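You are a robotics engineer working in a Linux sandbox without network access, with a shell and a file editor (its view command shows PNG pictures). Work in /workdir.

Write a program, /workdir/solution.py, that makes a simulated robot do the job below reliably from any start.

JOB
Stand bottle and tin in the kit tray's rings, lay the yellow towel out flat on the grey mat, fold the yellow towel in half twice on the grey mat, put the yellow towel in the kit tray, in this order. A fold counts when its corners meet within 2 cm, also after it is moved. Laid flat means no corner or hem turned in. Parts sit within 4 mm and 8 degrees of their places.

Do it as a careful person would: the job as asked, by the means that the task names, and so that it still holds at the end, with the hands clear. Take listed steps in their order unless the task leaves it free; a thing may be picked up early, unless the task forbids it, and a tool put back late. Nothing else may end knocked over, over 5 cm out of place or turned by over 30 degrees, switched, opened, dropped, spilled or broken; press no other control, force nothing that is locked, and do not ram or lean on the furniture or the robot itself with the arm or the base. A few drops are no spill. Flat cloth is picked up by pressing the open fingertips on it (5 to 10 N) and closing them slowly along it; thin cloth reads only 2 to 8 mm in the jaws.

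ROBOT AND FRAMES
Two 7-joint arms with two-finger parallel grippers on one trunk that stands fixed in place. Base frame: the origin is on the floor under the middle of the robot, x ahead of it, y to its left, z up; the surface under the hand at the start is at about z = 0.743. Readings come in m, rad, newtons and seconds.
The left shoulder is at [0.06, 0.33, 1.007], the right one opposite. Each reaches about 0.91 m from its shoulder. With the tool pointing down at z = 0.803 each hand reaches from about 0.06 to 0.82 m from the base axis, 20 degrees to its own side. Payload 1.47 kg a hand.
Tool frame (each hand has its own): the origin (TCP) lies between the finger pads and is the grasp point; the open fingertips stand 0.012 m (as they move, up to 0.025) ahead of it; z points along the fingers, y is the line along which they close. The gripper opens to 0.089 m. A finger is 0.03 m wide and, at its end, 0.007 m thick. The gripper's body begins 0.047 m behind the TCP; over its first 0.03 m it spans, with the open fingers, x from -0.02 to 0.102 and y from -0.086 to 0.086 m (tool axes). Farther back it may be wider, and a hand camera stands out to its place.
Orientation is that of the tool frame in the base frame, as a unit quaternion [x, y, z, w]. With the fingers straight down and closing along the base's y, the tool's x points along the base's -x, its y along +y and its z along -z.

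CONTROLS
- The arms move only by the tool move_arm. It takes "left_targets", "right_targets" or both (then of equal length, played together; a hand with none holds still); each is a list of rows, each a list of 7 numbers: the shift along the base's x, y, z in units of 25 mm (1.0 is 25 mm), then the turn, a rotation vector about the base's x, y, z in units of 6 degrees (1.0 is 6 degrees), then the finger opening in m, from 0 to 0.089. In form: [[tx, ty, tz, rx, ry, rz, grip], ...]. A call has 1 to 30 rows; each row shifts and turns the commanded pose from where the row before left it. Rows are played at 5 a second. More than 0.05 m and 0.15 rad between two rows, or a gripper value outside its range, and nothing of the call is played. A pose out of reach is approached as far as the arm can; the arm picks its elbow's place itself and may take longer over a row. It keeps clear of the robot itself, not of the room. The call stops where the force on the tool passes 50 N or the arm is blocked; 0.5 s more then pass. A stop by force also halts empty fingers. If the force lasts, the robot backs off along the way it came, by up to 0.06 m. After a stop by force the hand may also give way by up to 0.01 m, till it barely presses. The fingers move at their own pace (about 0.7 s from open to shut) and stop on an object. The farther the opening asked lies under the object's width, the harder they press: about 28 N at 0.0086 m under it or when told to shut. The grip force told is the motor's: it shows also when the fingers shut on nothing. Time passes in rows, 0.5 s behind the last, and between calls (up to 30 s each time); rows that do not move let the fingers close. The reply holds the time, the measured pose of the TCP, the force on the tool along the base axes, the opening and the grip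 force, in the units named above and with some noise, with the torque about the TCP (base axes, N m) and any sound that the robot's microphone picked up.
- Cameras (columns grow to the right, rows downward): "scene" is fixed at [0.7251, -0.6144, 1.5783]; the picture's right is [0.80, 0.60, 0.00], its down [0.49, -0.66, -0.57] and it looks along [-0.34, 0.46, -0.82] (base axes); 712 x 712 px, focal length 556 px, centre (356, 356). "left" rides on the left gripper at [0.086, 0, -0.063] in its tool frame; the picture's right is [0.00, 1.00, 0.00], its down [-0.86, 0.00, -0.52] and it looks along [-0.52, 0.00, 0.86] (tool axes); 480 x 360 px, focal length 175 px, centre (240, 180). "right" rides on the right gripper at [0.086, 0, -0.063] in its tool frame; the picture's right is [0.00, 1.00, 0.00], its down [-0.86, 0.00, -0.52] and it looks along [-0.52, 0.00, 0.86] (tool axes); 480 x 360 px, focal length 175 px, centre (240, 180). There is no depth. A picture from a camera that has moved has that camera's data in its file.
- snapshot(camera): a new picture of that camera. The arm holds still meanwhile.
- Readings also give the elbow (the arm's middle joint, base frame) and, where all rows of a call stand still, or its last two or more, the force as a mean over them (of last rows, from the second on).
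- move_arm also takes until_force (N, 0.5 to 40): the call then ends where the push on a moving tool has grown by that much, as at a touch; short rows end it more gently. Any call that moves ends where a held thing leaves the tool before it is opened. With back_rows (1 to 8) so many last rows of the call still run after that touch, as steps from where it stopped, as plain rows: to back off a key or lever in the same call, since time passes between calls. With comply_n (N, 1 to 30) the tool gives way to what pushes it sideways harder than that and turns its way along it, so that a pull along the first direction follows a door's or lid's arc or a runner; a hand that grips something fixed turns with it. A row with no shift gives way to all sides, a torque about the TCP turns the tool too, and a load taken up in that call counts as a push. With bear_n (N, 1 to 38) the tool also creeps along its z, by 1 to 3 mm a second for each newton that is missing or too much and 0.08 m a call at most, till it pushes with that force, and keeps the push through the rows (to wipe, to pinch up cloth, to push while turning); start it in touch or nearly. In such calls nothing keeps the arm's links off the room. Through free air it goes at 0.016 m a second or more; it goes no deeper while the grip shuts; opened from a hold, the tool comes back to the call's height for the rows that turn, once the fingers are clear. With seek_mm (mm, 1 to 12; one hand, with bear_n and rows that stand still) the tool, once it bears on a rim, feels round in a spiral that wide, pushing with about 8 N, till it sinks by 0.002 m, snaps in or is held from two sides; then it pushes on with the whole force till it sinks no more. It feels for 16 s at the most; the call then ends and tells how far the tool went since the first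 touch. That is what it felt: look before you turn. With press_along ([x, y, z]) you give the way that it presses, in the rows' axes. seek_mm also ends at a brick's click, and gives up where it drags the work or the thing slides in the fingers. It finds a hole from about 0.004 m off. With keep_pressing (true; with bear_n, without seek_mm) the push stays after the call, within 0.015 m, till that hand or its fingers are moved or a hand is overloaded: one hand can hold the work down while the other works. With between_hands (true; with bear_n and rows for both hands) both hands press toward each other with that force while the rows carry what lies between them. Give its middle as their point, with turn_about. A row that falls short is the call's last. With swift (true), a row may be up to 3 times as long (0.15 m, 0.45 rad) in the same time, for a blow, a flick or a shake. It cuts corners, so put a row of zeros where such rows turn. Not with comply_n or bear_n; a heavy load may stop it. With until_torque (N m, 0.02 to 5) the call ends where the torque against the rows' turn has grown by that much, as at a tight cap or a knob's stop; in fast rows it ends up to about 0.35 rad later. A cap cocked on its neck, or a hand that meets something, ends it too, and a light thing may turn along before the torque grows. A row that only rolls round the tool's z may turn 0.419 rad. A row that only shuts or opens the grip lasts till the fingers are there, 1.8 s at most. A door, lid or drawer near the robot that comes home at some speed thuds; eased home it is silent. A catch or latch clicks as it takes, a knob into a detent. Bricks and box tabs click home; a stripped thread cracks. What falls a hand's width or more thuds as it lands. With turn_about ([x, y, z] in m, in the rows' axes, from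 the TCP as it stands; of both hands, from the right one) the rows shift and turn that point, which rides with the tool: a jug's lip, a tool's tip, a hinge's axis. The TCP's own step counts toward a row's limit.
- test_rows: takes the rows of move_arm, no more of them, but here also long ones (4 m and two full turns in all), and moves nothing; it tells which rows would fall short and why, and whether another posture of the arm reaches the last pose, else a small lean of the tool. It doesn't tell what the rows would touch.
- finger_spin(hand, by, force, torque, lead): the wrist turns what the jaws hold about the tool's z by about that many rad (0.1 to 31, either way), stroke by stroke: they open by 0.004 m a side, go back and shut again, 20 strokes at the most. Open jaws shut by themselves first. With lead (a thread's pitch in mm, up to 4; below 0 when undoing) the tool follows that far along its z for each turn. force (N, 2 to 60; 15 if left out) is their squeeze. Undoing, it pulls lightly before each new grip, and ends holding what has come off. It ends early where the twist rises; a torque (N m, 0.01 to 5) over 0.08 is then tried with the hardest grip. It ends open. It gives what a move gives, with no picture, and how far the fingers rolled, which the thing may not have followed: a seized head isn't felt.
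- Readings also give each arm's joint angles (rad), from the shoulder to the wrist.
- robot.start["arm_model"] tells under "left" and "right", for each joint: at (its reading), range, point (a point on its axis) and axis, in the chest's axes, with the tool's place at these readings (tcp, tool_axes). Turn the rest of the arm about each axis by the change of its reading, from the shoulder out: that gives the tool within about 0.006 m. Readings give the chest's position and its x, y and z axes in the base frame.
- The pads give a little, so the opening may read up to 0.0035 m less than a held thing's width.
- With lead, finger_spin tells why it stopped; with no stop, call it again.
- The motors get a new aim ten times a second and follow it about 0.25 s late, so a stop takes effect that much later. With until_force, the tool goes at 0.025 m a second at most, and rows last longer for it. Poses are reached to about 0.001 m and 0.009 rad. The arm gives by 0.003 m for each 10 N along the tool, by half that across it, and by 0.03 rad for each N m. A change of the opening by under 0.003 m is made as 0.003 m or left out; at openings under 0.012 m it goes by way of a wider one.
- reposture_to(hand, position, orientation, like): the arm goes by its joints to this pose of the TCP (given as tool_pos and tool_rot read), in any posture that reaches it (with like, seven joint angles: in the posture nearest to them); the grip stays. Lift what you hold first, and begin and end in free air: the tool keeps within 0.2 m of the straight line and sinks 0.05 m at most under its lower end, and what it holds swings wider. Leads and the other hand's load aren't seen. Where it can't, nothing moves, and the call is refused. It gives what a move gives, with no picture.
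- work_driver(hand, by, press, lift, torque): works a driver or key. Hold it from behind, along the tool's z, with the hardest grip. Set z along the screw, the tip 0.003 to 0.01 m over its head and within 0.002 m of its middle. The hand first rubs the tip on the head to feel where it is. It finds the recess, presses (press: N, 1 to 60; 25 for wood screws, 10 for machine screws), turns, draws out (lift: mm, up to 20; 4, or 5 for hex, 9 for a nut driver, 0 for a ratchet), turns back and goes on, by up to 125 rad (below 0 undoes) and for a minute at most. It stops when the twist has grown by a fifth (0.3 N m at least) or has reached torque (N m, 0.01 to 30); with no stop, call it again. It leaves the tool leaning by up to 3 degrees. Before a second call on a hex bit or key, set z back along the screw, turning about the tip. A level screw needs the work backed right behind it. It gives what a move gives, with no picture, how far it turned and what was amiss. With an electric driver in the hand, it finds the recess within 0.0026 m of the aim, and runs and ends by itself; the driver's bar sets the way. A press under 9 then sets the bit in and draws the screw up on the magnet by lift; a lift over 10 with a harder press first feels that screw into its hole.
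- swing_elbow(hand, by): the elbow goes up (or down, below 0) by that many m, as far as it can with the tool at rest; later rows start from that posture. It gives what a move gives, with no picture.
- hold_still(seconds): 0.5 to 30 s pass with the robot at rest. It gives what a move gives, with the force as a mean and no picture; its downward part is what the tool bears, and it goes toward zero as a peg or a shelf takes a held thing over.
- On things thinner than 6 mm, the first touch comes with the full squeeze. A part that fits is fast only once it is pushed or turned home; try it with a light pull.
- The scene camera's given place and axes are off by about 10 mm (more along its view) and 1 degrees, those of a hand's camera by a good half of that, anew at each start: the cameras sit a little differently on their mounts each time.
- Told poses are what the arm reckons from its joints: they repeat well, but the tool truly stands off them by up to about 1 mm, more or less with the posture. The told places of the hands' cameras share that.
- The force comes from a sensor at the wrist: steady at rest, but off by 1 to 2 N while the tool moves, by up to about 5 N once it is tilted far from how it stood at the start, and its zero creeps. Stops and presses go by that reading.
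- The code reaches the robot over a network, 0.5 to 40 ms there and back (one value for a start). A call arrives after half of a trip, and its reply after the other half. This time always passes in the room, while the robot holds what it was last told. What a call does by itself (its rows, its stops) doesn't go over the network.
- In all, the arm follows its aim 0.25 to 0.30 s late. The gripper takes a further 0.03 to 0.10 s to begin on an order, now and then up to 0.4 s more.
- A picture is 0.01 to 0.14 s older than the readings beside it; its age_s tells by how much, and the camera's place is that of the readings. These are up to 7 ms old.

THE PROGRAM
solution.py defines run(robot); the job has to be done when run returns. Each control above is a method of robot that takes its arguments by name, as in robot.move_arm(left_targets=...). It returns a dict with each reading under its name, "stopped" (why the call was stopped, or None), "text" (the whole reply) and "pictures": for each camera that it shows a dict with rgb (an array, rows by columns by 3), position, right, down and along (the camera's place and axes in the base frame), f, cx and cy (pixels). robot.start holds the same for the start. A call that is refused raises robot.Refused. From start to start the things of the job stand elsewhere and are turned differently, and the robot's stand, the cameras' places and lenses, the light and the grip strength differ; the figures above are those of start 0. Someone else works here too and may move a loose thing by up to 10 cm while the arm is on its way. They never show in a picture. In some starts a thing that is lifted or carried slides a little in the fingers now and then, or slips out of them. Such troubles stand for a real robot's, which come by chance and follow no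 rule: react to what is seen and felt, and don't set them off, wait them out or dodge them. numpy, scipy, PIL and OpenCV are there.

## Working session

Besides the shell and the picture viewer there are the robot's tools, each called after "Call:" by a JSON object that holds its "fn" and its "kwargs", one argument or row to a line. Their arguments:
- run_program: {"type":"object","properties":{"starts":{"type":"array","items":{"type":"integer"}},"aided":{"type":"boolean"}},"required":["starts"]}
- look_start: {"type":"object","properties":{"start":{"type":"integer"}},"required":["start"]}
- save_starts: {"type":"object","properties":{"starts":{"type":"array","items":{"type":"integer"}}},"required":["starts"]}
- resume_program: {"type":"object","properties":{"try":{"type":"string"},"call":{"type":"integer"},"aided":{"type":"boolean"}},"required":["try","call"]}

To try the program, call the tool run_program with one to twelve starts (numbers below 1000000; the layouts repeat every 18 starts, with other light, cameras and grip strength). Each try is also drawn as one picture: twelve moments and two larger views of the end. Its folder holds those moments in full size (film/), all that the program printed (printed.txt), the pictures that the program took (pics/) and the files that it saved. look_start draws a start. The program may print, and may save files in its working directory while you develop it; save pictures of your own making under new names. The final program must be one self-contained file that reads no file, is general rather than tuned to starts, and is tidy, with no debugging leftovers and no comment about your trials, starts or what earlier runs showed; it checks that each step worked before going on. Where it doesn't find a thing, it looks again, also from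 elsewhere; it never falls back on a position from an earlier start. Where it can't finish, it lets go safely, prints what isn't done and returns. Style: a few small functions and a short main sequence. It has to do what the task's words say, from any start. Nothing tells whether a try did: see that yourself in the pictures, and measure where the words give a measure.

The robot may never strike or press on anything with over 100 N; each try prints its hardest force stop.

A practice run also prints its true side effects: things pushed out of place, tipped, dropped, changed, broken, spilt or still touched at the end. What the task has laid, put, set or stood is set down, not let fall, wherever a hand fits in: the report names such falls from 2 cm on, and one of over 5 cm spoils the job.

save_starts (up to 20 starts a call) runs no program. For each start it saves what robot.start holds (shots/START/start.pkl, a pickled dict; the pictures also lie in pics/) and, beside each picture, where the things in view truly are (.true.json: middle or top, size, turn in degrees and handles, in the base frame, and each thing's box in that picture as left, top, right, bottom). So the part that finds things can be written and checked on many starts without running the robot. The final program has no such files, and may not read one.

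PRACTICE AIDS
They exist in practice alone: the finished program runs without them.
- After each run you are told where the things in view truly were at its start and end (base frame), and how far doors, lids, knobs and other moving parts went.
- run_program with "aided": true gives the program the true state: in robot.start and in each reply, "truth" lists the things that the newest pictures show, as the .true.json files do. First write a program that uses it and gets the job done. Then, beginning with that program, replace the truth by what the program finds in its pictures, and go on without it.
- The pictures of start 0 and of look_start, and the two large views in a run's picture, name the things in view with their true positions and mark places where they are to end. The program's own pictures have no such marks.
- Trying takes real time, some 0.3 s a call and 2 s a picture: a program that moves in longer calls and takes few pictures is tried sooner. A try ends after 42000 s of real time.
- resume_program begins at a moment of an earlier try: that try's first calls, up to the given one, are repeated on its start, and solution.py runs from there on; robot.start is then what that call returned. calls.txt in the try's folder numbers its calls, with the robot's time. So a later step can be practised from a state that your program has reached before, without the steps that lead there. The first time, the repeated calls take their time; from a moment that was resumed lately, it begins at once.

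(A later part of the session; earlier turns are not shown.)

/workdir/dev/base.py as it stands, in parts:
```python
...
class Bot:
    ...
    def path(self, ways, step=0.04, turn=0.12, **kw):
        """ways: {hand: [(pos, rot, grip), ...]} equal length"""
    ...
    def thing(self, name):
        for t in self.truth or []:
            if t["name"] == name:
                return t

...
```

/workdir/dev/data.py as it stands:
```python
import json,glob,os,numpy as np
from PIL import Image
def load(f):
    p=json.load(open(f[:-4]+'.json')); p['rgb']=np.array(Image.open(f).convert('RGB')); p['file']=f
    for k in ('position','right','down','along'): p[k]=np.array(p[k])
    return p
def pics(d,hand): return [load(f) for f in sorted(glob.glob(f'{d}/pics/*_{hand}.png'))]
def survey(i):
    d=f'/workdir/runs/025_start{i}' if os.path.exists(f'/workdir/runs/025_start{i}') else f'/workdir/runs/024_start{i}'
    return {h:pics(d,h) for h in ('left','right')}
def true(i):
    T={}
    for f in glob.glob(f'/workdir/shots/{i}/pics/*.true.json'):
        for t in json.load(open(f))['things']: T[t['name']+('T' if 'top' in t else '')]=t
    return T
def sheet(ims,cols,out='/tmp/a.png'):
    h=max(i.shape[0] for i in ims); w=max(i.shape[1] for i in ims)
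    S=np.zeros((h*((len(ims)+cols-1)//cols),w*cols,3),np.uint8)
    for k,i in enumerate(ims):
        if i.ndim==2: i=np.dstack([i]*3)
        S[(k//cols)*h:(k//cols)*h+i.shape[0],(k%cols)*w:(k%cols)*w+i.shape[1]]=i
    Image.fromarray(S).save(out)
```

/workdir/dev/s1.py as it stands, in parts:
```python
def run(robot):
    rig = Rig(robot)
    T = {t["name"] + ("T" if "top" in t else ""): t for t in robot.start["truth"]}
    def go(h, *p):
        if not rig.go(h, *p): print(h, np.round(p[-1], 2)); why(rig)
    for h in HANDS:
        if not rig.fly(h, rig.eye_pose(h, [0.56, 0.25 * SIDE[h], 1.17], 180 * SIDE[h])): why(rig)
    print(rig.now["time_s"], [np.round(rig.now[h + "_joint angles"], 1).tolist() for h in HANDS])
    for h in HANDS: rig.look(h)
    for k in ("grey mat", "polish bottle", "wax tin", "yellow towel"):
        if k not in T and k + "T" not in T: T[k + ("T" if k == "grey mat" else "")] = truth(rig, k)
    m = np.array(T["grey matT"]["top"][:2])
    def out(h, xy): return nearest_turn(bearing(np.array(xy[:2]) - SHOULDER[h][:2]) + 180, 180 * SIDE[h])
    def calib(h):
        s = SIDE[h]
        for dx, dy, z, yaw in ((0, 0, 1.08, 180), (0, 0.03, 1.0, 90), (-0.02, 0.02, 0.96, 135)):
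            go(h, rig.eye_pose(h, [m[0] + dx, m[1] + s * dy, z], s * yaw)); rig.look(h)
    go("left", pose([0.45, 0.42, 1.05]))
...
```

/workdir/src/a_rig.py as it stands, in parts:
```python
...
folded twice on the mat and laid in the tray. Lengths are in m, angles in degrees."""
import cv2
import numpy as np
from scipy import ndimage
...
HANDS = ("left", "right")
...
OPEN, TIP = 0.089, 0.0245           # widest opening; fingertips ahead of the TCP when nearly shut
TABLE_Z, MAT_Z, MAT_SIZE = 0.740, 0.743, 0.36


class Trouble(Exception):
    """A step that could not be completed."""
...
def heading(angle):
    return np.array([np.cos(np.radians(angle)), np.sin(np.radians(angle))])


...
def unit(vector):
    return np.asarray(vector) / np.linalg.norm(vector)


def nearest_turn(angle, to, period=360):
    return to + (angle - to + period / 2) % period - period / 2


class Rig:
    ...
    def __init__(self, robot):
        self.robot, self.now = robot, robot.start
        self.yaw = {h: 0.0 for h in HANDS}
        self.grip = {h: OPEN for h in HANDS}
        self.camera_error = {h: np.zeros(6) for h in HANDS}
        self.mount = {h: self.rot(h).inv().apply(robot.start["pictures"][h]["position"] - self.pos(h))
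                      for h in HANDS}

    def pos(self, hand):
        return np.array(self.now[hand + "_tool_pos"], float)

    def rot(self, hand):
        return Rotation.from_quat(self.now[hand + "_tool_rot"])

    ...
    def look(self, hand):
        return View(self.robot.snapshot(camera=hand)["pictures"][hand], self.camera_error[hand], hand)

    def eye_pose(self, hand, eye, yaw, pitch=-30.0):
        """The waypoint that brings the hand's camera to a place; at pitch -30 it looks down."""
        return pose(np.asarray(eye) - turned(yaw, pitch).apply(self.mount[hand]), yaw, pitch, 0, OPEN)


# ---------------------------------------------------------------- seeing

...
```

View /tmp/a.png

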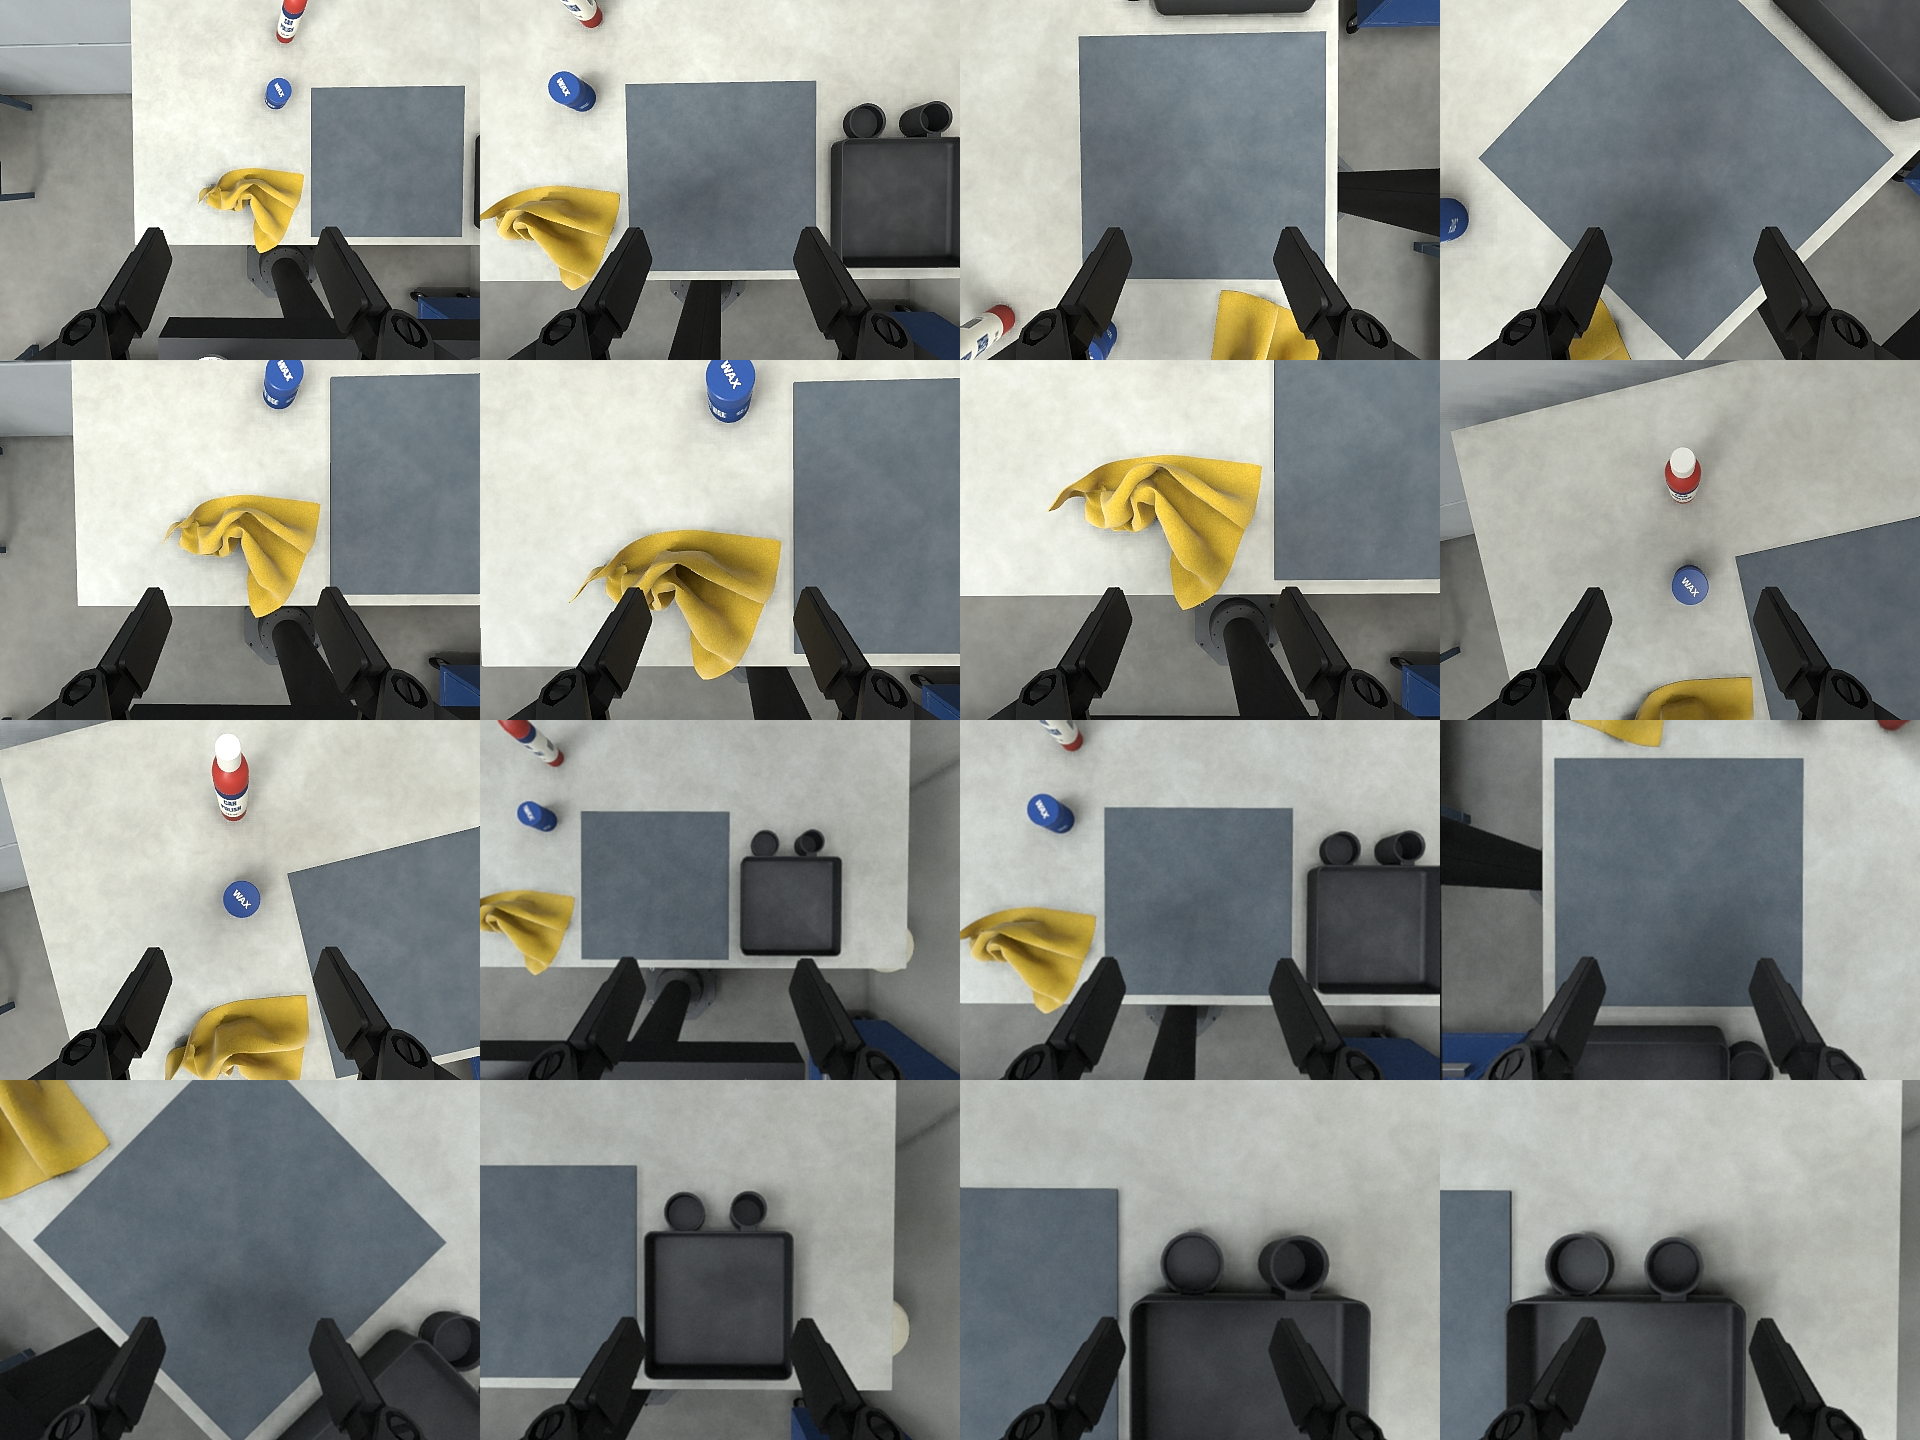

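```bash
cd /workdir; python3 - <<'EOF'
s=open('src/a_rig.py').read()
i=s.index('# ---------------------------------------------------------------- seeing')
s=s[:i]
s=s.replace('''        self.camera_error = {h: np.zeros(6) for h in HANDS}
        self.mount = {h: self.rot(h).inv().apply(robot.start["pictures"][h]["position"] - self.pos(h))
                      for h in HANDS}
''','''        self.camera = {h: Camera(robot.start["pictures"][h], self.pos(h), self.rot(h)) for h in HANDS}
''').replace('''View(self.robot.snapshot(camera=hand)["pictures"][hand], self.camera_error[hand], hand)''','''View(self.robot.snapshot(camera=hand)["pictures"][hand], self.camera[hand])''').replace("self.mount[hand]","self.camera[hand].mount")
open('src/a_rig.py','w').write(s)
EOF
cat > src/b_see.py <<'EOF'
# ---------------------------------------------------------------- seeing

class Camera:
    """A hand's camera: its place on the tool, the error of its told pose, and what the open fingers hide."""

    def __init__(self, picture, tcp, rot):
        self.mount = rot.inv().apply(picture["position"] - tcp)
        self.error = np.zeros(6)
        self.clear = np.ones(np.shape(picture["rgb"])[:2], np.uint8)
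        outline = ((0.036, 0.020), (0.060, 0.020), (0.024, -0.06), (0.10, -0.035), (0.10, -0.06))
        for side in (-1, 1):
            finger = [[x, side * y, z] for x in (-0.022, 0.022) for y, z in outline]
            pixels = View(picture, self).pixels(tcp + rot.apply(finger)).clip(-5000, 5000)
            cv2.fillConvexPoly(self.clear, cv2.convexHull(pixels.astype(np.int32)), 0)


class View:
    """One picture. The told camera pose is corrected by a shift and a turn in the camera's axes."""

    def __init__(self, picture, camera):
        self.picture, self.camera = picture, camera
        self.rgb = np.asarray(picture["rgb"], np.float32)
        self.told = np.array([picture[k] for k in ("right", "down", "along")], float).T
        self.f, self.centre = picture["f"], np.array([picture["cx"], picture["cy"]]) - 0.5

    @property
    def eye(self):
        return self.picture["position"] + self.told @ self.camera.error[:3]

    @property
    def axes(self):
        return self.told @ Rotation.from_rotvec(self.camera.error[3:]).as_matrix()

    def pixels(self, points):
        local = (np.asarray(points) - self.eye) @ self.axes
        return local[..., :2] / np.maximum(local[..., 2:], 1e-6) * self.f + self.centre

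    def rays(self, pixels):
        flat = (np.asarray(pixels, float) - self.centre) / self.f
        return np.concatenate([flat, np.ones_like(flat[..., :1])], -1) @ self.axes.T

    def ground(self, pixels, z):
        """Where the rays of these pixels meet the level z."""
        rays = self.rays(pixels)
        return (self.eye + rays * (z - self.eye[2]) / rays[..., 2:])[..., :2]

    def colours(self, xy, z):
        """The colours seen at a 2-d array of places on the level z; NaN where they are out of sight."""
        pixels = self.pixels(at_height(xy, z)).clip(-9, 9999).astype(np.float32)
        image = np.where(self.camera.clear[..., None] > 0, self.rgb, np.float32("nan"))
        return cv2.remap(image, pixels, None, cv2.INTER_LINEAR, borderValue=(np.nan,) * 3)


class Plan:
    """A square grid on the table, in which pictures are redrawn as seen from straight above."""

    def __init__(self, centre, size, cell):
        self.cell, self.origin = cell, np.asarray(centre) - size / 2
        self.xy = self.origin + np.moveaxis(np.indices((int(size / cell),) * 2), 0, -1) * cell

    def parts(self, mask):
        """The places of each connected part of a mask, the largest first."""
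        labels, count = ndimage.label(mask)
        order = np.argsort(-np.bincount(labels.ravel(), minlength=count + 1)[1:])
        return [self.xy[labels == 1 + i] for i in order[:8]]


def at_height(xy, z):
    xy = np.asarray(xy, float)
    return np.concatenate([xy, np.zeros_like(xy[..., :1]) + z], -1)


def across(vector):
    return np.stack([-vector[..., 1], vector[..., 0]], -1)


def balanced(colours):
    """Colours as shares of the table's, which is the brightest large grey surface."""
    seen = colours[np.isfinite(colours[..., 0])]
    grey = seen[seen.min(1) > 0.65 * seen.max(1)]
    level = grey.sum(1)
    low, high = np.percentile(level, [80, 95])
    return colours / grey[(level >= low) & (level <= high)].mean(0)


def edges(view, places, outward, z, reach):
    """Pixels of the dark-to-light steps that lie within reach of places on an outline."""
    offsets = np.linspace(-1, 1, 41) * (reach + 0.004)
    lines = places[:, None] + offsets[:, None] * outward[:, None]
    colours = view.colours(lines, z)
    rise = np.gradient(ndimage.gaussian_filter1d(colours.mean(-1), 1.0, axis=1), axis=1)
    rise = np.nan_to_num(rise * np.isfinite(rise).all(1, keepdims=True))
    weight = np.maximum(rise - 0.5 * rise.max(1, keepdims=True), 0)
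    weight *= abs(offsets - offsets[rise.argmax(1), None]) < 0.006
    strong = (rise.max(1) > 0.5 * np.percentile(rise.max(1), 90)) & (weight.sum(1) > 0)
    strong &= ~yellow(colours).any(1)
    found = (lines * weight[..., None]).sum(1)[strong] / weight.sum(1)[strong, None]
    return view.pixels(at_height(found, z))


def yellow(colours):
    r, g, b = np.moveaxis(colours, -1, 0)
    return (b < 0.55 * g) & (g > 0.55 * r) & (r > 0.9 * g) & (r > 25)


def find_mat(views):
    """The mat's rough middle and turn, as [x, y, angle]."""
    plan = Plan([0.55, 0.0], 1.2, 0.004)
    mask = np.zeros(plan.xy.shape[:2], bool)
    for view in views:
        r, g, b = np.moveaxis(balanced(view.colours(plan.xy, MAT_Z)), -1, 0)
        mask |= ndimage.binary_opening((g > 0.25) & (g < 0.7) & (b > 1.15 * r) & (b < 1.7 * r), iterations=3)
    for part in plan.parts(mask):
        centre, size, angle = cv2.minAreaRect(part.astype(np.float32))
        if np.abs(np.array(size) - MAT_SIZE).max() < 0.05:
            return np.array([*centre, nearest_turn(angle, 0, 90)])
    return None


def calibrate(views, mat):
    """Fits the mat's place and the cameras' errors to the mat's edges in all views; gives the mat's place."""
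    cameras = list(dict.fromkeys(view.camera for view in views))
    likely = np.tile([0.006] * 3 + [0.01] * 3, len(cameras))

    def misfit(guess, seen):
        for camera, error in zip(cameras, guess[3:].reshape(-1, 6)):
            camera.error = error
        gaps = [(view.ground(pixels, MAT_Z) - guess[:2]) @ heading(guess[2] + side) - MAT_SIZE / 2
                for view, side, pixels in seen]
        return np.concatenate([*gaps, 0.0005 * guess[3:] / likely]) * 1000

    guess = np.concatenate([mat, *[camera.error for camera in cameras]])
    for reach in (0.025, 0.010, 0.004):
        seen = []
        for side in (0, 90, 180, 270):
            out = heading(guess[2] + side)
            places = guess[:2] + MAT_SIZE * (out / 2 + np.linspace(-0.45, 0.45, 25)[:, None] * across(out))
            seen += [(view, side, edges(view, places, np.tile(out, (25, 1)), MAT_Z, reach))
                     for view in views if (view.eye[:2] - guess[:2]) @ out < MAT_SIZE / 2]
        guess = least_squares(misfit, guess, args=(seen,), loss="cauchy", f_scale=reach * 150,
                              x_scale=np.r_[0.01, 0.01, 1, likely]).x
    if np.median(np.abs(misfit(guess, seen))) > 1.0:
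        raise Trouble("the mat's edges do not agree between the pictures")
    return guess[:3]


EOF
cat > dev/env.py <<'EOF'
import sys,glob,pickle,os; sys.path.insert(0,'/workdir/dev')
from data import *
exec("".join(open(f).read() for f in sorted(glob.glob('/workdir/src/[a-y]_*.py'))))
def cams(i):
    s=pickle.load(open(f'/workdir/shots/{i}/start.pkl','rb'))
    return {h:Camera({**s['pictures'][h],'position':np.array(s['pictures'][h]['position'])},np.array(s[h+'_tool_pos']),Rotation.from_quat(s[h+'_tool_rot'])) for h in HANDS}
def views(i,cal=True):
    C=cams(i); S=survey(i); V={h:[View(p,C[h]) for p in S[h]] for h in HANDS}
    m=find_mat([V[h][1] for h in HANDS])
    if cal: m=calibrate([v for h in HANDS for v in V[h][1:5]],m)
    return V,m
EOF
python3 - <<'EOF'
exec(open('dev/env.py').read())
import time
ims=[]
for i in range(18):
    t=time.time(); V,m0=views(i,False); T=true(i)['grey matT']['top']
    if m0 is None: print(i,'no mat'); continue
    m=calibrate([v for h in HANDS for v in V[h][1:5]],m0)
    print(i,((m0[:2]-T[:2])*1000).round(),((m[:2]-T[:2])*1000).round(1),m[2].round(2),*[(V[h][0].camera.error*[1000,1000,1000,57,57,57]).round(1) for h in HANDS],round(time.time()-t,1))
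    v=V['left'][2]; ims.append(cv2.resize((v.rgb*(0.6+0.4*v.camera.clear[...,None])+60*(1-v.camera.clear[...,None])).clip(0,255).astype(np.uint8),(240,180)))
sheet(ims,6)
EOF
```

```text
0 [-3.  9.] [1.2 0.4] 0.01 [ 0.7  2.5  1.8 -0.1  0.2  0.2] [ 8.  -0.4 12.8  0.3 -0.3  0.7] 0.7
1 [ 5. -3.] [0.2 0.3] -0.01 [-3.2  7.5 -2.6 -0.2 -0.  -0.4] [-2.4 -2.4 -4.1 -0.5  0.2 -0.5] 0.6
2 [-5.  2.] [-0.9 -0.5] 0.11 [ 3.7 -6.3 -1.   0.2  0.2  0.9] [ 1.  -3.9 -7.   0.2 -0.1 -0.1] 0.6
3 [ 3. -3.] [0.1 1.8] 0.02 [ 4.1  4.2 -0.2 -0.4 -0.3  0.1] [-8.6 -4.6  1.5 -0.1 -0.2 -0.2] 0.6
4 [ 1. -1.] [-1.3  0.5] 0.04 [-0.   1.1  4.7  0.3 -0.1  0.2] [-2.2  4.4  5.5 -0.  -0.1  0.5] 0.6
5 [-1. -5.] [0.4 0.8] 0.16 [-4.2  5.1  3.2  0.3  0.4 -0.3] [-6.  -0.8  5.  -0.  -0.2 -0.1] 0.6
6 [-3. 11.] [-0.2  1.9] 0.19 [ 0.5 -3.7 -5.7 -0.3  0.9 -0.3] [ 2.6  0.2 -9.2 -0.1  0.2 -0. ] 0.7
7 [ 3. -1.] [ 1.  -0.1] 0.01 [ 6.4 -3.6 -3.7 -0.5 -0.5  0.5] [ 2.1 -0.1 -0.7  0.1 -0.4 -0. ] 0.6
8 [7. 7.] [1.6 0.1] 0.16 [  0.4  -0.5 -16.7   0.1   0.3  -0. ] [ 7.7  3.2 -1.5  0.1 -0.3 -0.2] 0.6
9 [ 1. -3.] [-0.6  1.4] 0.07 [-4.2  3.1 -4.8  0.4 -0.3 -0.1] [ 2.4 -2.1 -5.1  0.2 -0.2  0.6] 0.6
10 [5. 1.] [-0.7  0.8] 0.25 [-2.  -0.5  5.  -0.3  0.2  0.3] [ 3.9  5.6  3.7  0.  -0.3  0.8] 0.7
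11 [-1. -3.] [2.1 0.7] 0.11 [ 1.2 -6.4  0.8  0.6 -0.3 -0.2] [ 4.1 -3.3  0.5  0.1 -0.5 -0.2] 0.6
12 [1. 3.] [0.7 0.5] 0.07 [-0.8  6.9 -9.9  0.3 -0.  -0.3] [-0.   0.8 -4.2  0.3  0.4  0.1] 0.6
13 [-3. -9.] [-0.5  0.7] 0.15 [ 0.1 -2.2  1.9 -0.  -0.9  0.4] [ 2.  -8.2  2.4  0.5 -0.1 -0.4] 0.6
14 [17.  5.] [0.7 0. ] -0.12 [ 6.5  0.4 -8.6  0.1  0.4  0.3] [-2.2 10.4 -5.4 -0.4 -0.5  0.2] 0.6
15 [-1.  1.] [-0.6  0.8] 0.13 [ 2.5  1.1 -4.2  0.7 -0.3 -0.2] [-2.6  2.2 -5.7  0.5  0.6 -0.2] 0.6
16 [5. 3.] [ 0.8 -0. ] 0.01 [-0.3 -2.5  0.7  0.7 -0.2 -0.6] [ 4.9 -3.2 -3.2 -0.6  0.7 -0.2] 0.6
17 [1. 9.] [0.9 0.5] 0.24 [ 2.2  0.6 -8.1 -0.8  0.1  0. ] [ 1.7  2.4 -4.5  0.6  0.9  0.5] 0.6
```

View /tmp/a.png

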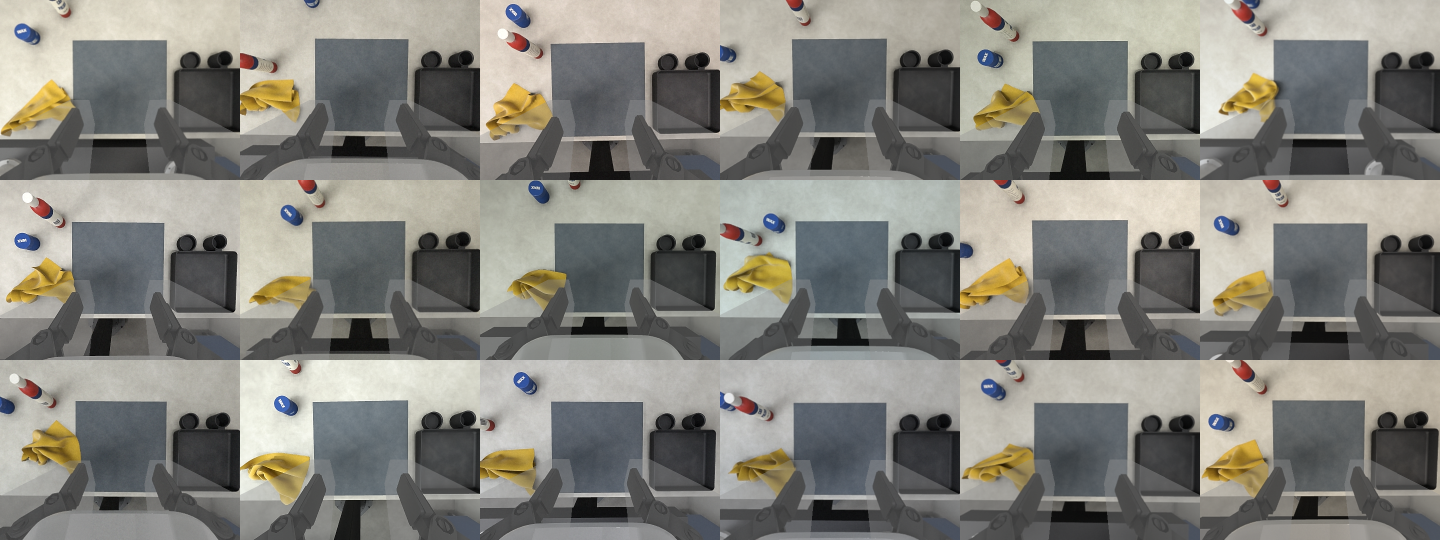

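```bash
cd /workdir; python3 - <<'EOF'
s=open('src/b_see.py').read()
s=s.replace('''        outline = ((0.036, 0.020), (0.060, 0.020), (0.024, -0.06), (0.10, -0.035), (0.10, -0.06))
        for side in (-1, 1):
            finger = [[x, side * y, z] for x in (-0.022, 0.022) for y, z in outline]
            pixels = View(picture, self).pixels(tcp + rot.apply(finger)).clip(-5000, 5000)
''','''        finger = np.array([[x, y, z] for x in (-0.02, 0.02) for y, z in
                           ((0.036, 0.02), (0.060, 0.02), (0.072, -0.03), (0.03, -0.06), (0.09, -0.06))])
        body = np.array([[x, y, z] for x in (-0.02, 0.036) for y in (-0.09, 0.09) for z in (-0.047, -0.08)])
        for part in (finger, finger * [1, -1, 1], body):
            pixels = View(picture, self).pixels(tcp + rot.apply(part)).clip(-5000, 5000)
''')
open('src/b_see.py','w').write(s)
exec(open('dev/env.py').read())
ims=[]
for i in (8,12,5):
    V,m=views(i); v=V['left'][2]; ims.append(cv2.resize((v.rgb*(0.6+0.4*v.camera.clear[...,None])+60*(1-v.camera.clear[...,None])).clip(0,255).astype(np.uint8),(480,360)))
V,m=views(13)
c=m[:2]+[0.098,-0.318]
P=Plan(c,0.24,0.0005)
for k,z in ((6,0.756),(7,0.78),(5,0.775)):
    ims.append(np.nan_to_num(V['right'][k].colours(P.xy,z)*1.8).clip(0,255).astype(np.uint8)[::-1,::-1])
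# bottle side views on a vertical plane
for i,k in ((13,9),(13,5),(0,9)):
    V,m=views(i); v=V['left'][k] if k!=5 else V['left'][0]; b=np.array(true(i)['polish bottle']['centre'][:2]); u=across(unit(b-v.eye[:2]))
    a,z=np.meshgrid(np.linspace(-.08,.08,480),np.linspace(0.88,0.72,480))
    px=v.pixels(np.concatenate([b+a[...,None]*u,z[...,None]],-1)).astype(np.float32)
    im=cv2.remap(v.rgb,px,None,cv2.INTER_CUBIC).clip(0,255).astype(np.uint8)
    for zz in np.arange(0.74,0.87,0.02): cv2.line(im,(0,int((0.88-zz)*3000)),(130,int((0.88-zz)*3000)),(0,160,0),1)
    ims.append(im); print(np.degrees(np.arctan2(v.eye[2]-0.8,np.linalg.norm(b-v.eye[:2]))))
sheet(ims,3)
EOF
```

```text
57.91469790096739
21.48409740960716
56.280218307674495
```

View /tmp/a.png

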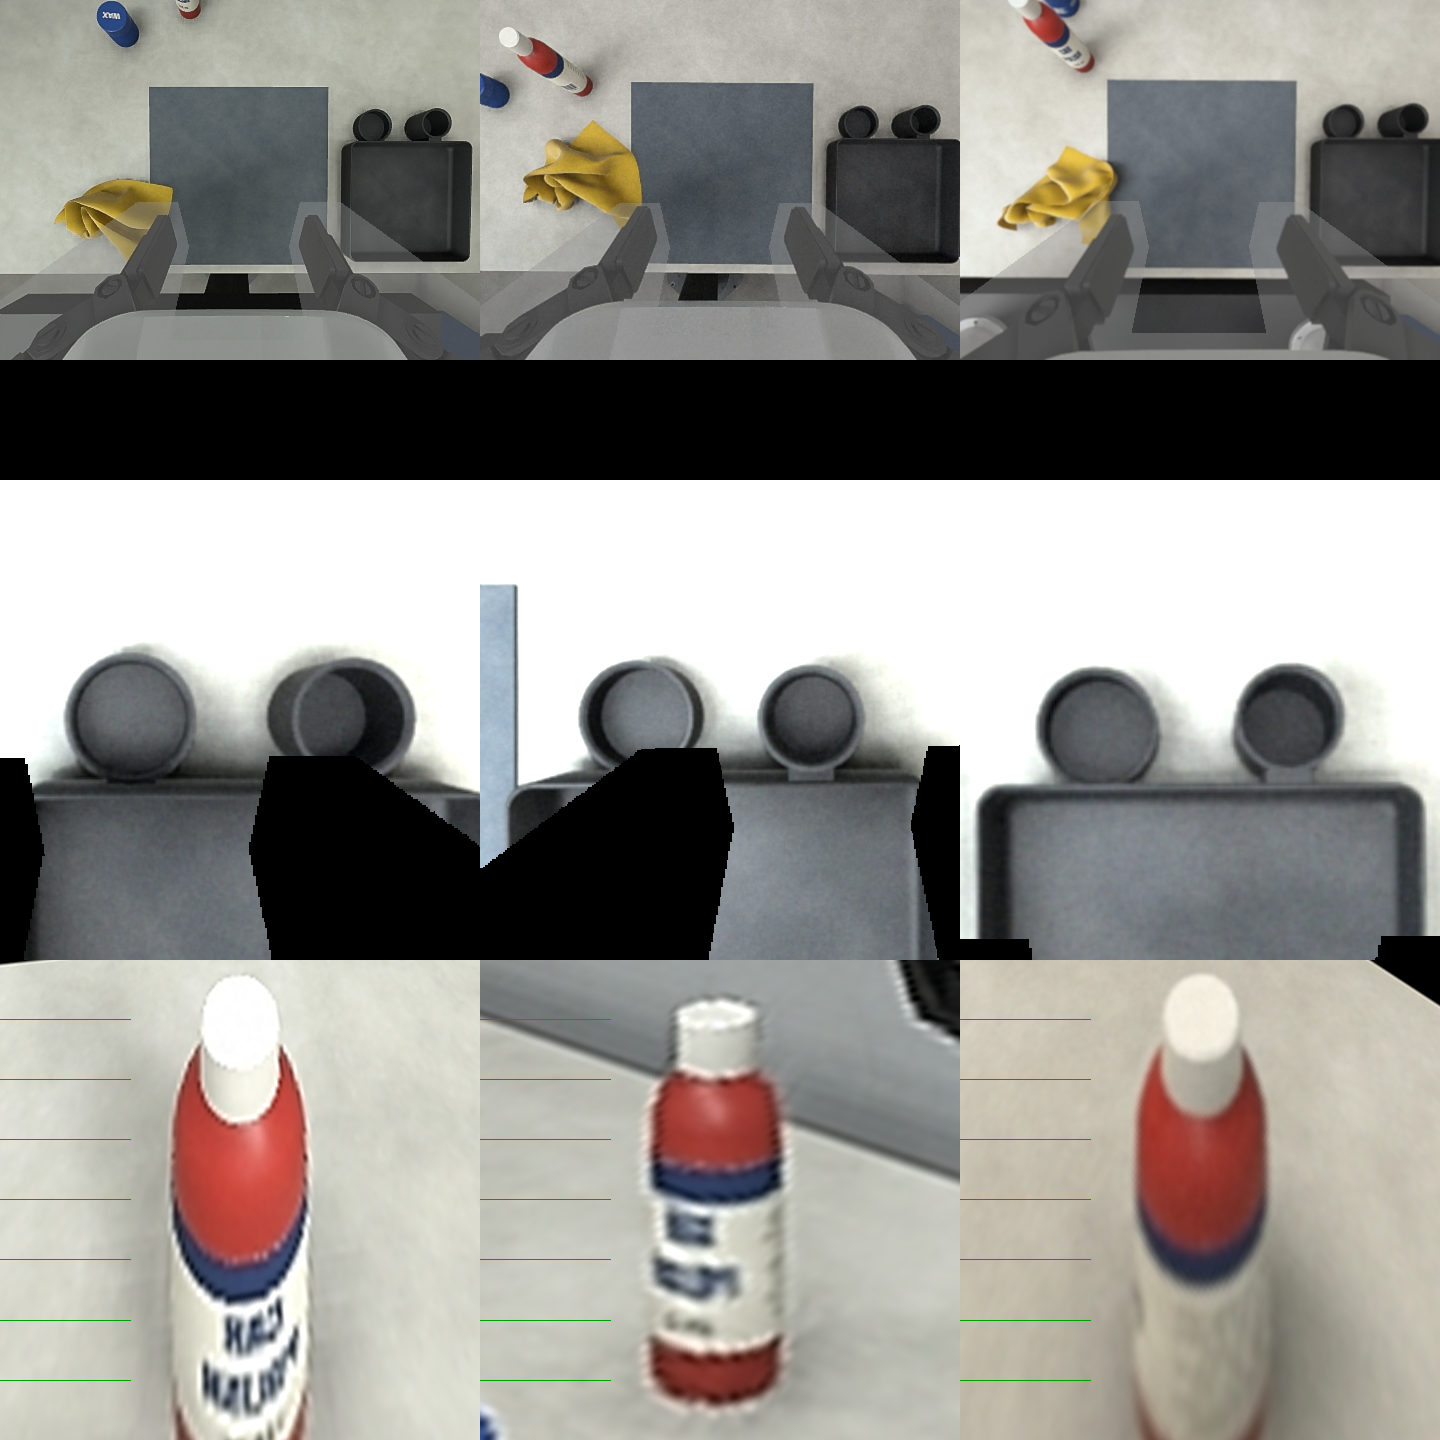

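```bash
cd /workdir; python3 - <<'EOF'
s=open('src/b_see.py').read()
s=s.replace('''        self.error = np.zeros(6)
''','''        self.error, self.tint = np.zeros(6), np.ones(3, np.float32)
''').replace('''        self.rgb = np.asarray(picture["rgb"], np.float32)
''','').replace('''    @property
    def eye(self):''','''    @property
    def rgb(self):
        return np.asarray(self.picture["rgb"], np.float32) / self.camera.tint

    @property
    def eye(self):''')
s=s.replace('''def balanced(colours):
    """Colours as shares of the table's, which is the brightest large grey surface."""
''','''def table_colour(colours):
    """The colour of the table, which is the brightest large grey surface."""
''').replace("    return colours / grey[(level >= low) & (level <= high)].mean(0)","    return grey[(level >= low) & (level <= high)].mean(0)")
s=s.replace('''        r, g, b = np.moveaxis(balanced(view.colours(plan.xy, MAT_Z)), -1, 0)
''','''        colours = view.colours(plan.xy, MAT_Z)
        table = table_colour(colours)
        view.camera.tint *= table / table.mean()
        r, g, b = np.moveaxis(colours / table, -1, 0)
''').replace('''"""The mat's rough middle and turn, as [x, y, angle]."""''','''"""The mat's rough middle and turn, as [x, y, angle]; takes the cameras' colour cast from the table."""''')
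s=s.replace('''def find_mat(views):''','''def red(colours):
    r, g, b = np.moveaxis(colours, -1, 0)
    return (r > 2.0 * g) & (r > 1.8 * b) & (r > 30)


def blue(colours):
    r, g, b = np.moveaxis(colours, -1, 0)
    return (b > 1.75 * r) & (b > 1.3 * g) & (b > 30)


def find_mat(views):''')
s+='''def find_tray(view, mat):
    """The tray's middle and turn, and the rough middles of its two rings."""
    plan = Plan(view.eye[:2], 0.7, 0.002)
    colours = view.colours(plan.xy, WALL_Z)
    dark = colours.mean(-1) < 0.45 * table_colour(colours).mean()
    dark &= (colours[..., 2] < 1.25 * colours[..., 0]) | (colours.mean(-1) < 0.2 * table_colour(colours).mean())
    dark &= np.abs((plan.xy - mat[:2]) @ np.stack([heading(mat[2]), heading(mat[2] + 90)], 1)).max(-1) > MAT_SIZE / 2
    dark = ndimage.binary_fill_holes(ndimage.binary_opening(dark, iterations=2))
    bodies = plan.parts(cv2.morphologyEx(np.uint8(dark), cv2.MORPH_OPEN, np.ones((45, 45))))
    for body in bodies:
        centre, size, angle = cv2.minAreaRect(body.astype(np.float32))
        if np.abs(np.array(size) - TRAY_SIZE).max() < 0.03:
            beyond = np.abs((plan.xy - centre) @ np.stack([heading(angle), heading(angle + 90)], 1)).max(-1)
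            beside = dark & (beyond > TRAY_SIZE / 2 + 0.015) & (beyond < TRAY_SIZE / 2 + 0.08)
            rings = [part for part in plan.parts(ndimage.binary_opening(beside, iterations=5))
                     if 0.0012 < len(part) * plan.cell ** 2 < 0.005]
            if len(rings) == 2:
                return np.array([*centre, nearest_turn(angle, 0, 90)]), [ring.mean(0) for ring in rings]
    return None


def find_ring(view, guess, z, radius=0.03):
    """Middle and outer radius of a ring's rim at the level z, seen from about straight above."""
    circle = np.array([*guess, radius])
    spokes = heading(np.arange(0, 360, 6)).T
    for reach in (0.014, 0.005, 0.002):
        rim = view.ground(edges(view, circle[:2] + circle[2] * spokes, spokes, z, reach), z)
        if len(rim) < 20:
            return None
        fit = least_squares(lambda c: np.linalg.norm(rim - c[:2], axis=1) - c[2], circle,
                            loss="cauchy", f_scale=reach / 8, x_scale=0.01, gtol=None)
        circle = fit.x
    return circle if np.sum(np.abs(fit.fun) < 0.0007) >= 25 else None


def hull_moments(points):
    moments = cv2.moments(cv2.convexHull(np.float32(points)))
    return np.array([moments["m10"], moments["m01"]]) / max(moments["m00"], 1e-9), moments["m00"]


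def find_thing(view, thing, foot=TABLE_Z):
    """Where a thing stands: its coloured part's outline is matched to the blobs of that colour."""
    spokes = heading(np.arange(0, 360, 10)).T
    shape = np.concatenate([at_height(radius * spokes, foot + z) for radius, z in thing.outline])
    level, best = shape[:, 2].mean(), (0.3, None)
    labels, count = ndimage.label(ndimage.binary_opening(thing.colour(view.rgb)))
    for label in 1 + np.flatnonzero(np.bincount(labels.ravel(), minlength=count + 1)[1:] > 40):
        blob = np.argwhere(labels == label)[:, ::-1]
        middle, area = hull_moments(np.concatenate([blob + d for d in ([0.5, 0], [-0.5, 0], [0, 0.5], [0, -0.5])]))
        if view.rays(middle)[2] > -0.3 or blob.min() == 0 or (blob.max(0) + 1 == labels.shape[::-1]).any():
            continue
        place = view.ground(middle, level)
        for _ in range(3):
            drawn, drawn_area = hull_moments(view.pixels(shape + [*place, 0]))
            place = place + view.ground(middle, level) - view.ground(drawn, level)
        unlike = abs(np.log(area / drawn_area))
        if unlike < best[0] and len(blob) > 0.5 * area and 0.2 < place[0] < 1.1 and abs(place[1]) < 0.7:
            best = (unlike, place)
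    DBG.append(best[0])
    return best[1]


Thing = namedtuple("Thing", "name width height hold colour outline rim")
BOTTLE = Thing("bottle", 0.044, 0.122, 0.074, red, ((0.022, 0.077), (0.022, 0.092), (0.019, 0.1), (0.013, 0.105)), 0.780)
TIN = Thing("tin", 0.055, 0.040, 0.030, blue, ((0.0275, 0.0), (0.0275, 0.04)), 0.756)
DBG = []


'''
open('src/b_see.py','w').write(s)
s=open('src/a_rig.py').read()
s=s.replace("import cv2\n","from collections import namedtuple\n\nimport cv2\n").replace("0.740, 0.743, 0.36\n","0.740, 0.743, 0.36\nTRAY_Z, WALL_Z, TRAY_SIZE = 0.744, 0.775, 0.225\n")
open('src/a_rig.py','w').write(s)
exec(open('dev/env.py').read())
E={'bottle':[],'tin':[]}
for i in range(18):
    V,m=views(i); T=true(i); tc=np.array(T['kit trayT']['top'][:2])
    o=[]
    for k in (1,5):
        r=find_tray(V['right'][k],m)
        o.append(None if r is None else (((r[0][:2]-tc)*1000).round().tolist(),[((x-tc)*1000).round().tolist() for x in r[1]]))
    for k,dy,z in ((6,0.05,0.756),(7,-0.05,0.78)):
        c=find_ring(V['right'][k],tc+[0.145+0.006,dy+0.004],z); o.append(None if c is None else ((c-[*tc,0])*1000).round(1).tolist())
    print(i,str(o).replace('.0,',',').replace('.0]',']').replace(' ',''))
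    for th,n in ((BOTTLE,'polish bottle'),(TIN,'wax tin')):
        c=np.array(T[n]['centre'])
        for h in HANDS:
          for k,v in enumerate(V[h]):
            p=find_thing(v,th); u=unit(c[:2]-v.eye[:2]); ang=np.degrees(np.arctan2(np.linalg.norm(c[:2]-v.eye[:2]),v.eye[2]-c[2]))
            px=v.pixels(c+[[0,0,0.03],[0,0,-0.02]]); vis=(px>25).all() and (px<[455,200]).all()
            if p is not None: E[th.name].append((i,k,ang,(p-c[:2])@u*1000,(p-c[:2])@across(u)*1000,DBG[-1]))
            elif vis and k: print('  miss',th.name,h,k,round(ang))
for n,e in E.items():
    e=np.array(e); bad=np.hypot(e[:,3],e[:,4])>8; print(n,'bad',e[bad].round(1).tolist())
    for a in range(0,70,10):
        s=e[~bad&(e[:,2]>=a)&(e[:,2]<a+10)]
        if len(s): print(a,len(s),s[:,3:].mean(0).round(2),s[:,3:].std(0).round(2))
EOF
```

```text
0 [None,None,[146.3,54.6,32.4],None]
  miss bottle left 1 30
  miss bottle left 8 1
  miss bottle left 9 34
  miss bottle right 1 48
1 [None,None,[145.6,54.9,32.9],None]
  miss bottle left 1 8
  miss bottle left 5 27
  miss bottle left 6 24
  miss bottle left 8 2
2 [([-1,1],[[146,56],[147,-43]]),None,[143.1,56.2,32.9],None]
  miss bottle left 1 24
  miss bottle left 2 45
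  miss bottle left 8 2
  miss bottle right 2 43
3 [None,None,[146.4,57.2,32.8],None]
  miss bottle left 8 19
  miss bottle right 1 44
4 [([0,2],[[146,-40],[146,59]]),None,[144.3,57.8,32.7],[144.3,-43.4,26.3]]
  miss bottle left 1 32
  miss bottle left 2 49
  miss bottle left 8 0
  miss bottle left 9 27
  miss bottle right 2 50
  miss tin right 2 47
5 [None,None,[146.6,54.7,32.8],[146.6,-46.1,26.4]]
  miss bottle left 1 23
  miss bottle left 8 1
  miss bottle right 1 47
  miss tin left 1 28
6 [([15,5],[[-162,171],[155,-41]]),None,[145.4,57.3,32.5],[146.3,-41.8,25.6]]
  miss bottle left 1 39
  miss bottle left 2 45
  miss bottle left 8 1
  miss bottle left 9 28
  miss bottle right 1 48
  miss bottle right 2 45
7 [None,None,[146,53.3,32.8],[146.5,-47.5,26.5]]
  miss bottle left 1 29
  miss bottle left 8 2
  miss bottle left 9 23
  miss bottle right 1 51
8 [None,None,[145.8,52.1,32.5],None]
  miss bottle left 1 40
  miss bottle left 8 0
  miss bottle left 9 28
  miss bottle right 1 48
9 [None,None,[144.4,56.1,32.8],[145,-44.4,26.4]]
  miss bottle left 1 20
  miss bottle left 5 30
  miss bottle left 6 29
  miss bottle left 8 1
10 [([1,1],[[147,-40],[147,58]]),None,[145,56.1,32.8],[145.4,-44.4,26.2]]
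  miss bottle left 1 35
  miss bottle left 8 1
11 [None,None,[147.7,54.9,32.5],None]
  miss bottle left 1 29
  miss bottle left 8 2
  miss bottle left 9 43
  miss bottle right 1 46
12 [None,None,[145.9,56,32.4],None]
  miss bottle left 1 25
  miss bottle left 2 49
  miss bottle left 6 38
  miss bottle left 8 2
  miss bottle left 9 35
  miss bottle right 2 49
13 [None,None,[145,55.3,32.7],None]
  miss bottle left 8 18
  miss bottle left 9 32
14 [None,([2,-1],[[148,51],[149,-46]]),[146.7,53.8,32.5],[146.9,-45.9,25.4]]
  miss bottle left 1 13
  miss bottle left 5 36
  miss bottle left 8 2
  miss tin right 1 46
  miss tin right 2 48
15 [None,None,[144.5,55.9,32.7],[144.1,-45,26.5]]
  miss bottle left 1 17
  miss bottle left 2 48
  miss bottle left 8 1
  miss bottle right 1 46
  miss bottle right 2 47
16 [None,None,[146.9,54.8,32.2],None]
  miss bottle left 1 25
  miss bottle left 8 1
  miss bottle left 9 23
17 [None,None,[145.5,56.7,32.8],None]
  miss bottle left 1 28
  miss bottle left 8 1
  miss bottle left 9 38
  miss bottle right 1 48
bottle bad []
40 1 [-4.19 -0.55  0.3 ] [0. 0. 0.]
tin bad [[4.0, 2.0, 46.8, 8.5, 2.8, 0.2], [13.0, 0.0, 62.2, 14.7, -2.9, 0.3], [14.0, 2.0, 47.2, 7.7, -2.5, 0.2]]
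0 22 [ 0.19 -0.    0.08] [1.3  1.17 0.05]
10 6 [1.92 0.25 0.16] [0.86 0.59 0.04]
20 14 [2.52 0.39 0.17] [1.61 1.35 0.06]
30 19 [2.21 1.29 0.14] [1.92 1.39 0.06]
40 27 [2.77 0.55 0.13] [1.5  1.41 0.05]
50 19 [2.26 0.32 0.19] [2.86 1.68 0.06]
60 1 [1.38 2.51 0.16] [0. 0. 0.]
```

```bash
cd /workdir; python3 - <<'EOF'
exec(open('dev/env.py').read())
ims=[]
for i in (0,8,13):
    V,m=views(i); v=V['right'][5]
    plan=Plan(v.eye[:2],0.7,0.002); col=v.colours(plan.xy,WALL_Z); t=table_colour(col)
    g=np.nan_to_num(col.mean(-1)/t.mean())
    im=np.dstack([g*255,(g<0.45)*(g>0)*120+g*100,np.nan_to_num(col[...,2]/col[...,0]-0.9)*500]).clip(0,255).astype(np.uint8)
    ims.append(im[::-1,::-1])
    tc=np.array(true(i)['kit trayT']['top'][:2])
    print(i,t.round(),[ (v.colours(np.array([[p]]),0.744)[0,0]/t).round(2) for p in (tc,tc+[0.145,0.055],m[:2]+[0,-0.1],tc+[0.125,0.005],tc+[0.05,0.125])])
    for k in (8,9):
        v=V['left'][k]; b=np.array(true(i)['polish bottle']['centre']); u=v.pixels(b+[0,0,0.03]).astype(int)
        r=v.rgb.clip(0,255).astype(np.uint8).copy(); mk=red(v.rgb)
        r=cv2.resize(np.pad(r,((50,50),(50,50),(0,0)))[u[1]+15:u[1]+85,u[0]+15:u[0]+85],(350,350),interpolation=cv2.INTER_NEAREST)
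        mk=cv2.resize(np.pad(mk,50)[u[1]+15:u[1]+85,u[0]+15:u[0]+85].astype(np.uint8),(350,350),interpolation=cv2.INTER_NEAREST)
        cv2.drawContours(r,cv2.findContours(mk,cv2.RETR_LIST,cv2.CHAIN_APPROX_NONE)[0],-1,(0,255,0),1)
        spokes = heading(np.arange(0, 360, 10)).T
        sh=np.concatenate([at_height(rad * spokes+b[:2], 0.74 + z) for rad, z in BOTTLE.outline])
        cv2.polylines(r,[cv2.convexHull(((v.pixels(sh)-u+35.5)*5).astype(np.int32))],True,(0,0,255),1)
        ims.append(r)
sheet(ims,3)
EOF
```

```text
0 [173. 173. 172.] [array([0.37, 0.38, 0.4 ], dtype=float32), array([0.34, 0.34, 0.37], dtype=float32), array([0.57, 0.62, 0.69], dtype=float32), array([0.55, 0.54, 0.54], dtype=float32), array([0.36, 0.36, 0.36], dtype=float32)]
8 [163. 163. 162.] [array([0.38, 0.39, 0.42], dtype=float32), array([0.31, 0.31, 0.33], dtype=float32), array([0.53, 0.58, 0.64], dtype=float32), array([0.48, 0.48, 0.48], dtype=float32), array([0.81, 0.82, 0.84], dtype=float32)]
13 [176. 175. 175.] [array([0.36, 0.37, 0.39], dtype=float32), array([0.3 , 0.32, 0.35], dtype=float32), array([0.51, 0.56, 0.63], dtype=float32), array([0.53, 0.54, 0.54], dtype=float32), array([0.45, 0.45, 0.46], dtype=float32)]
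```

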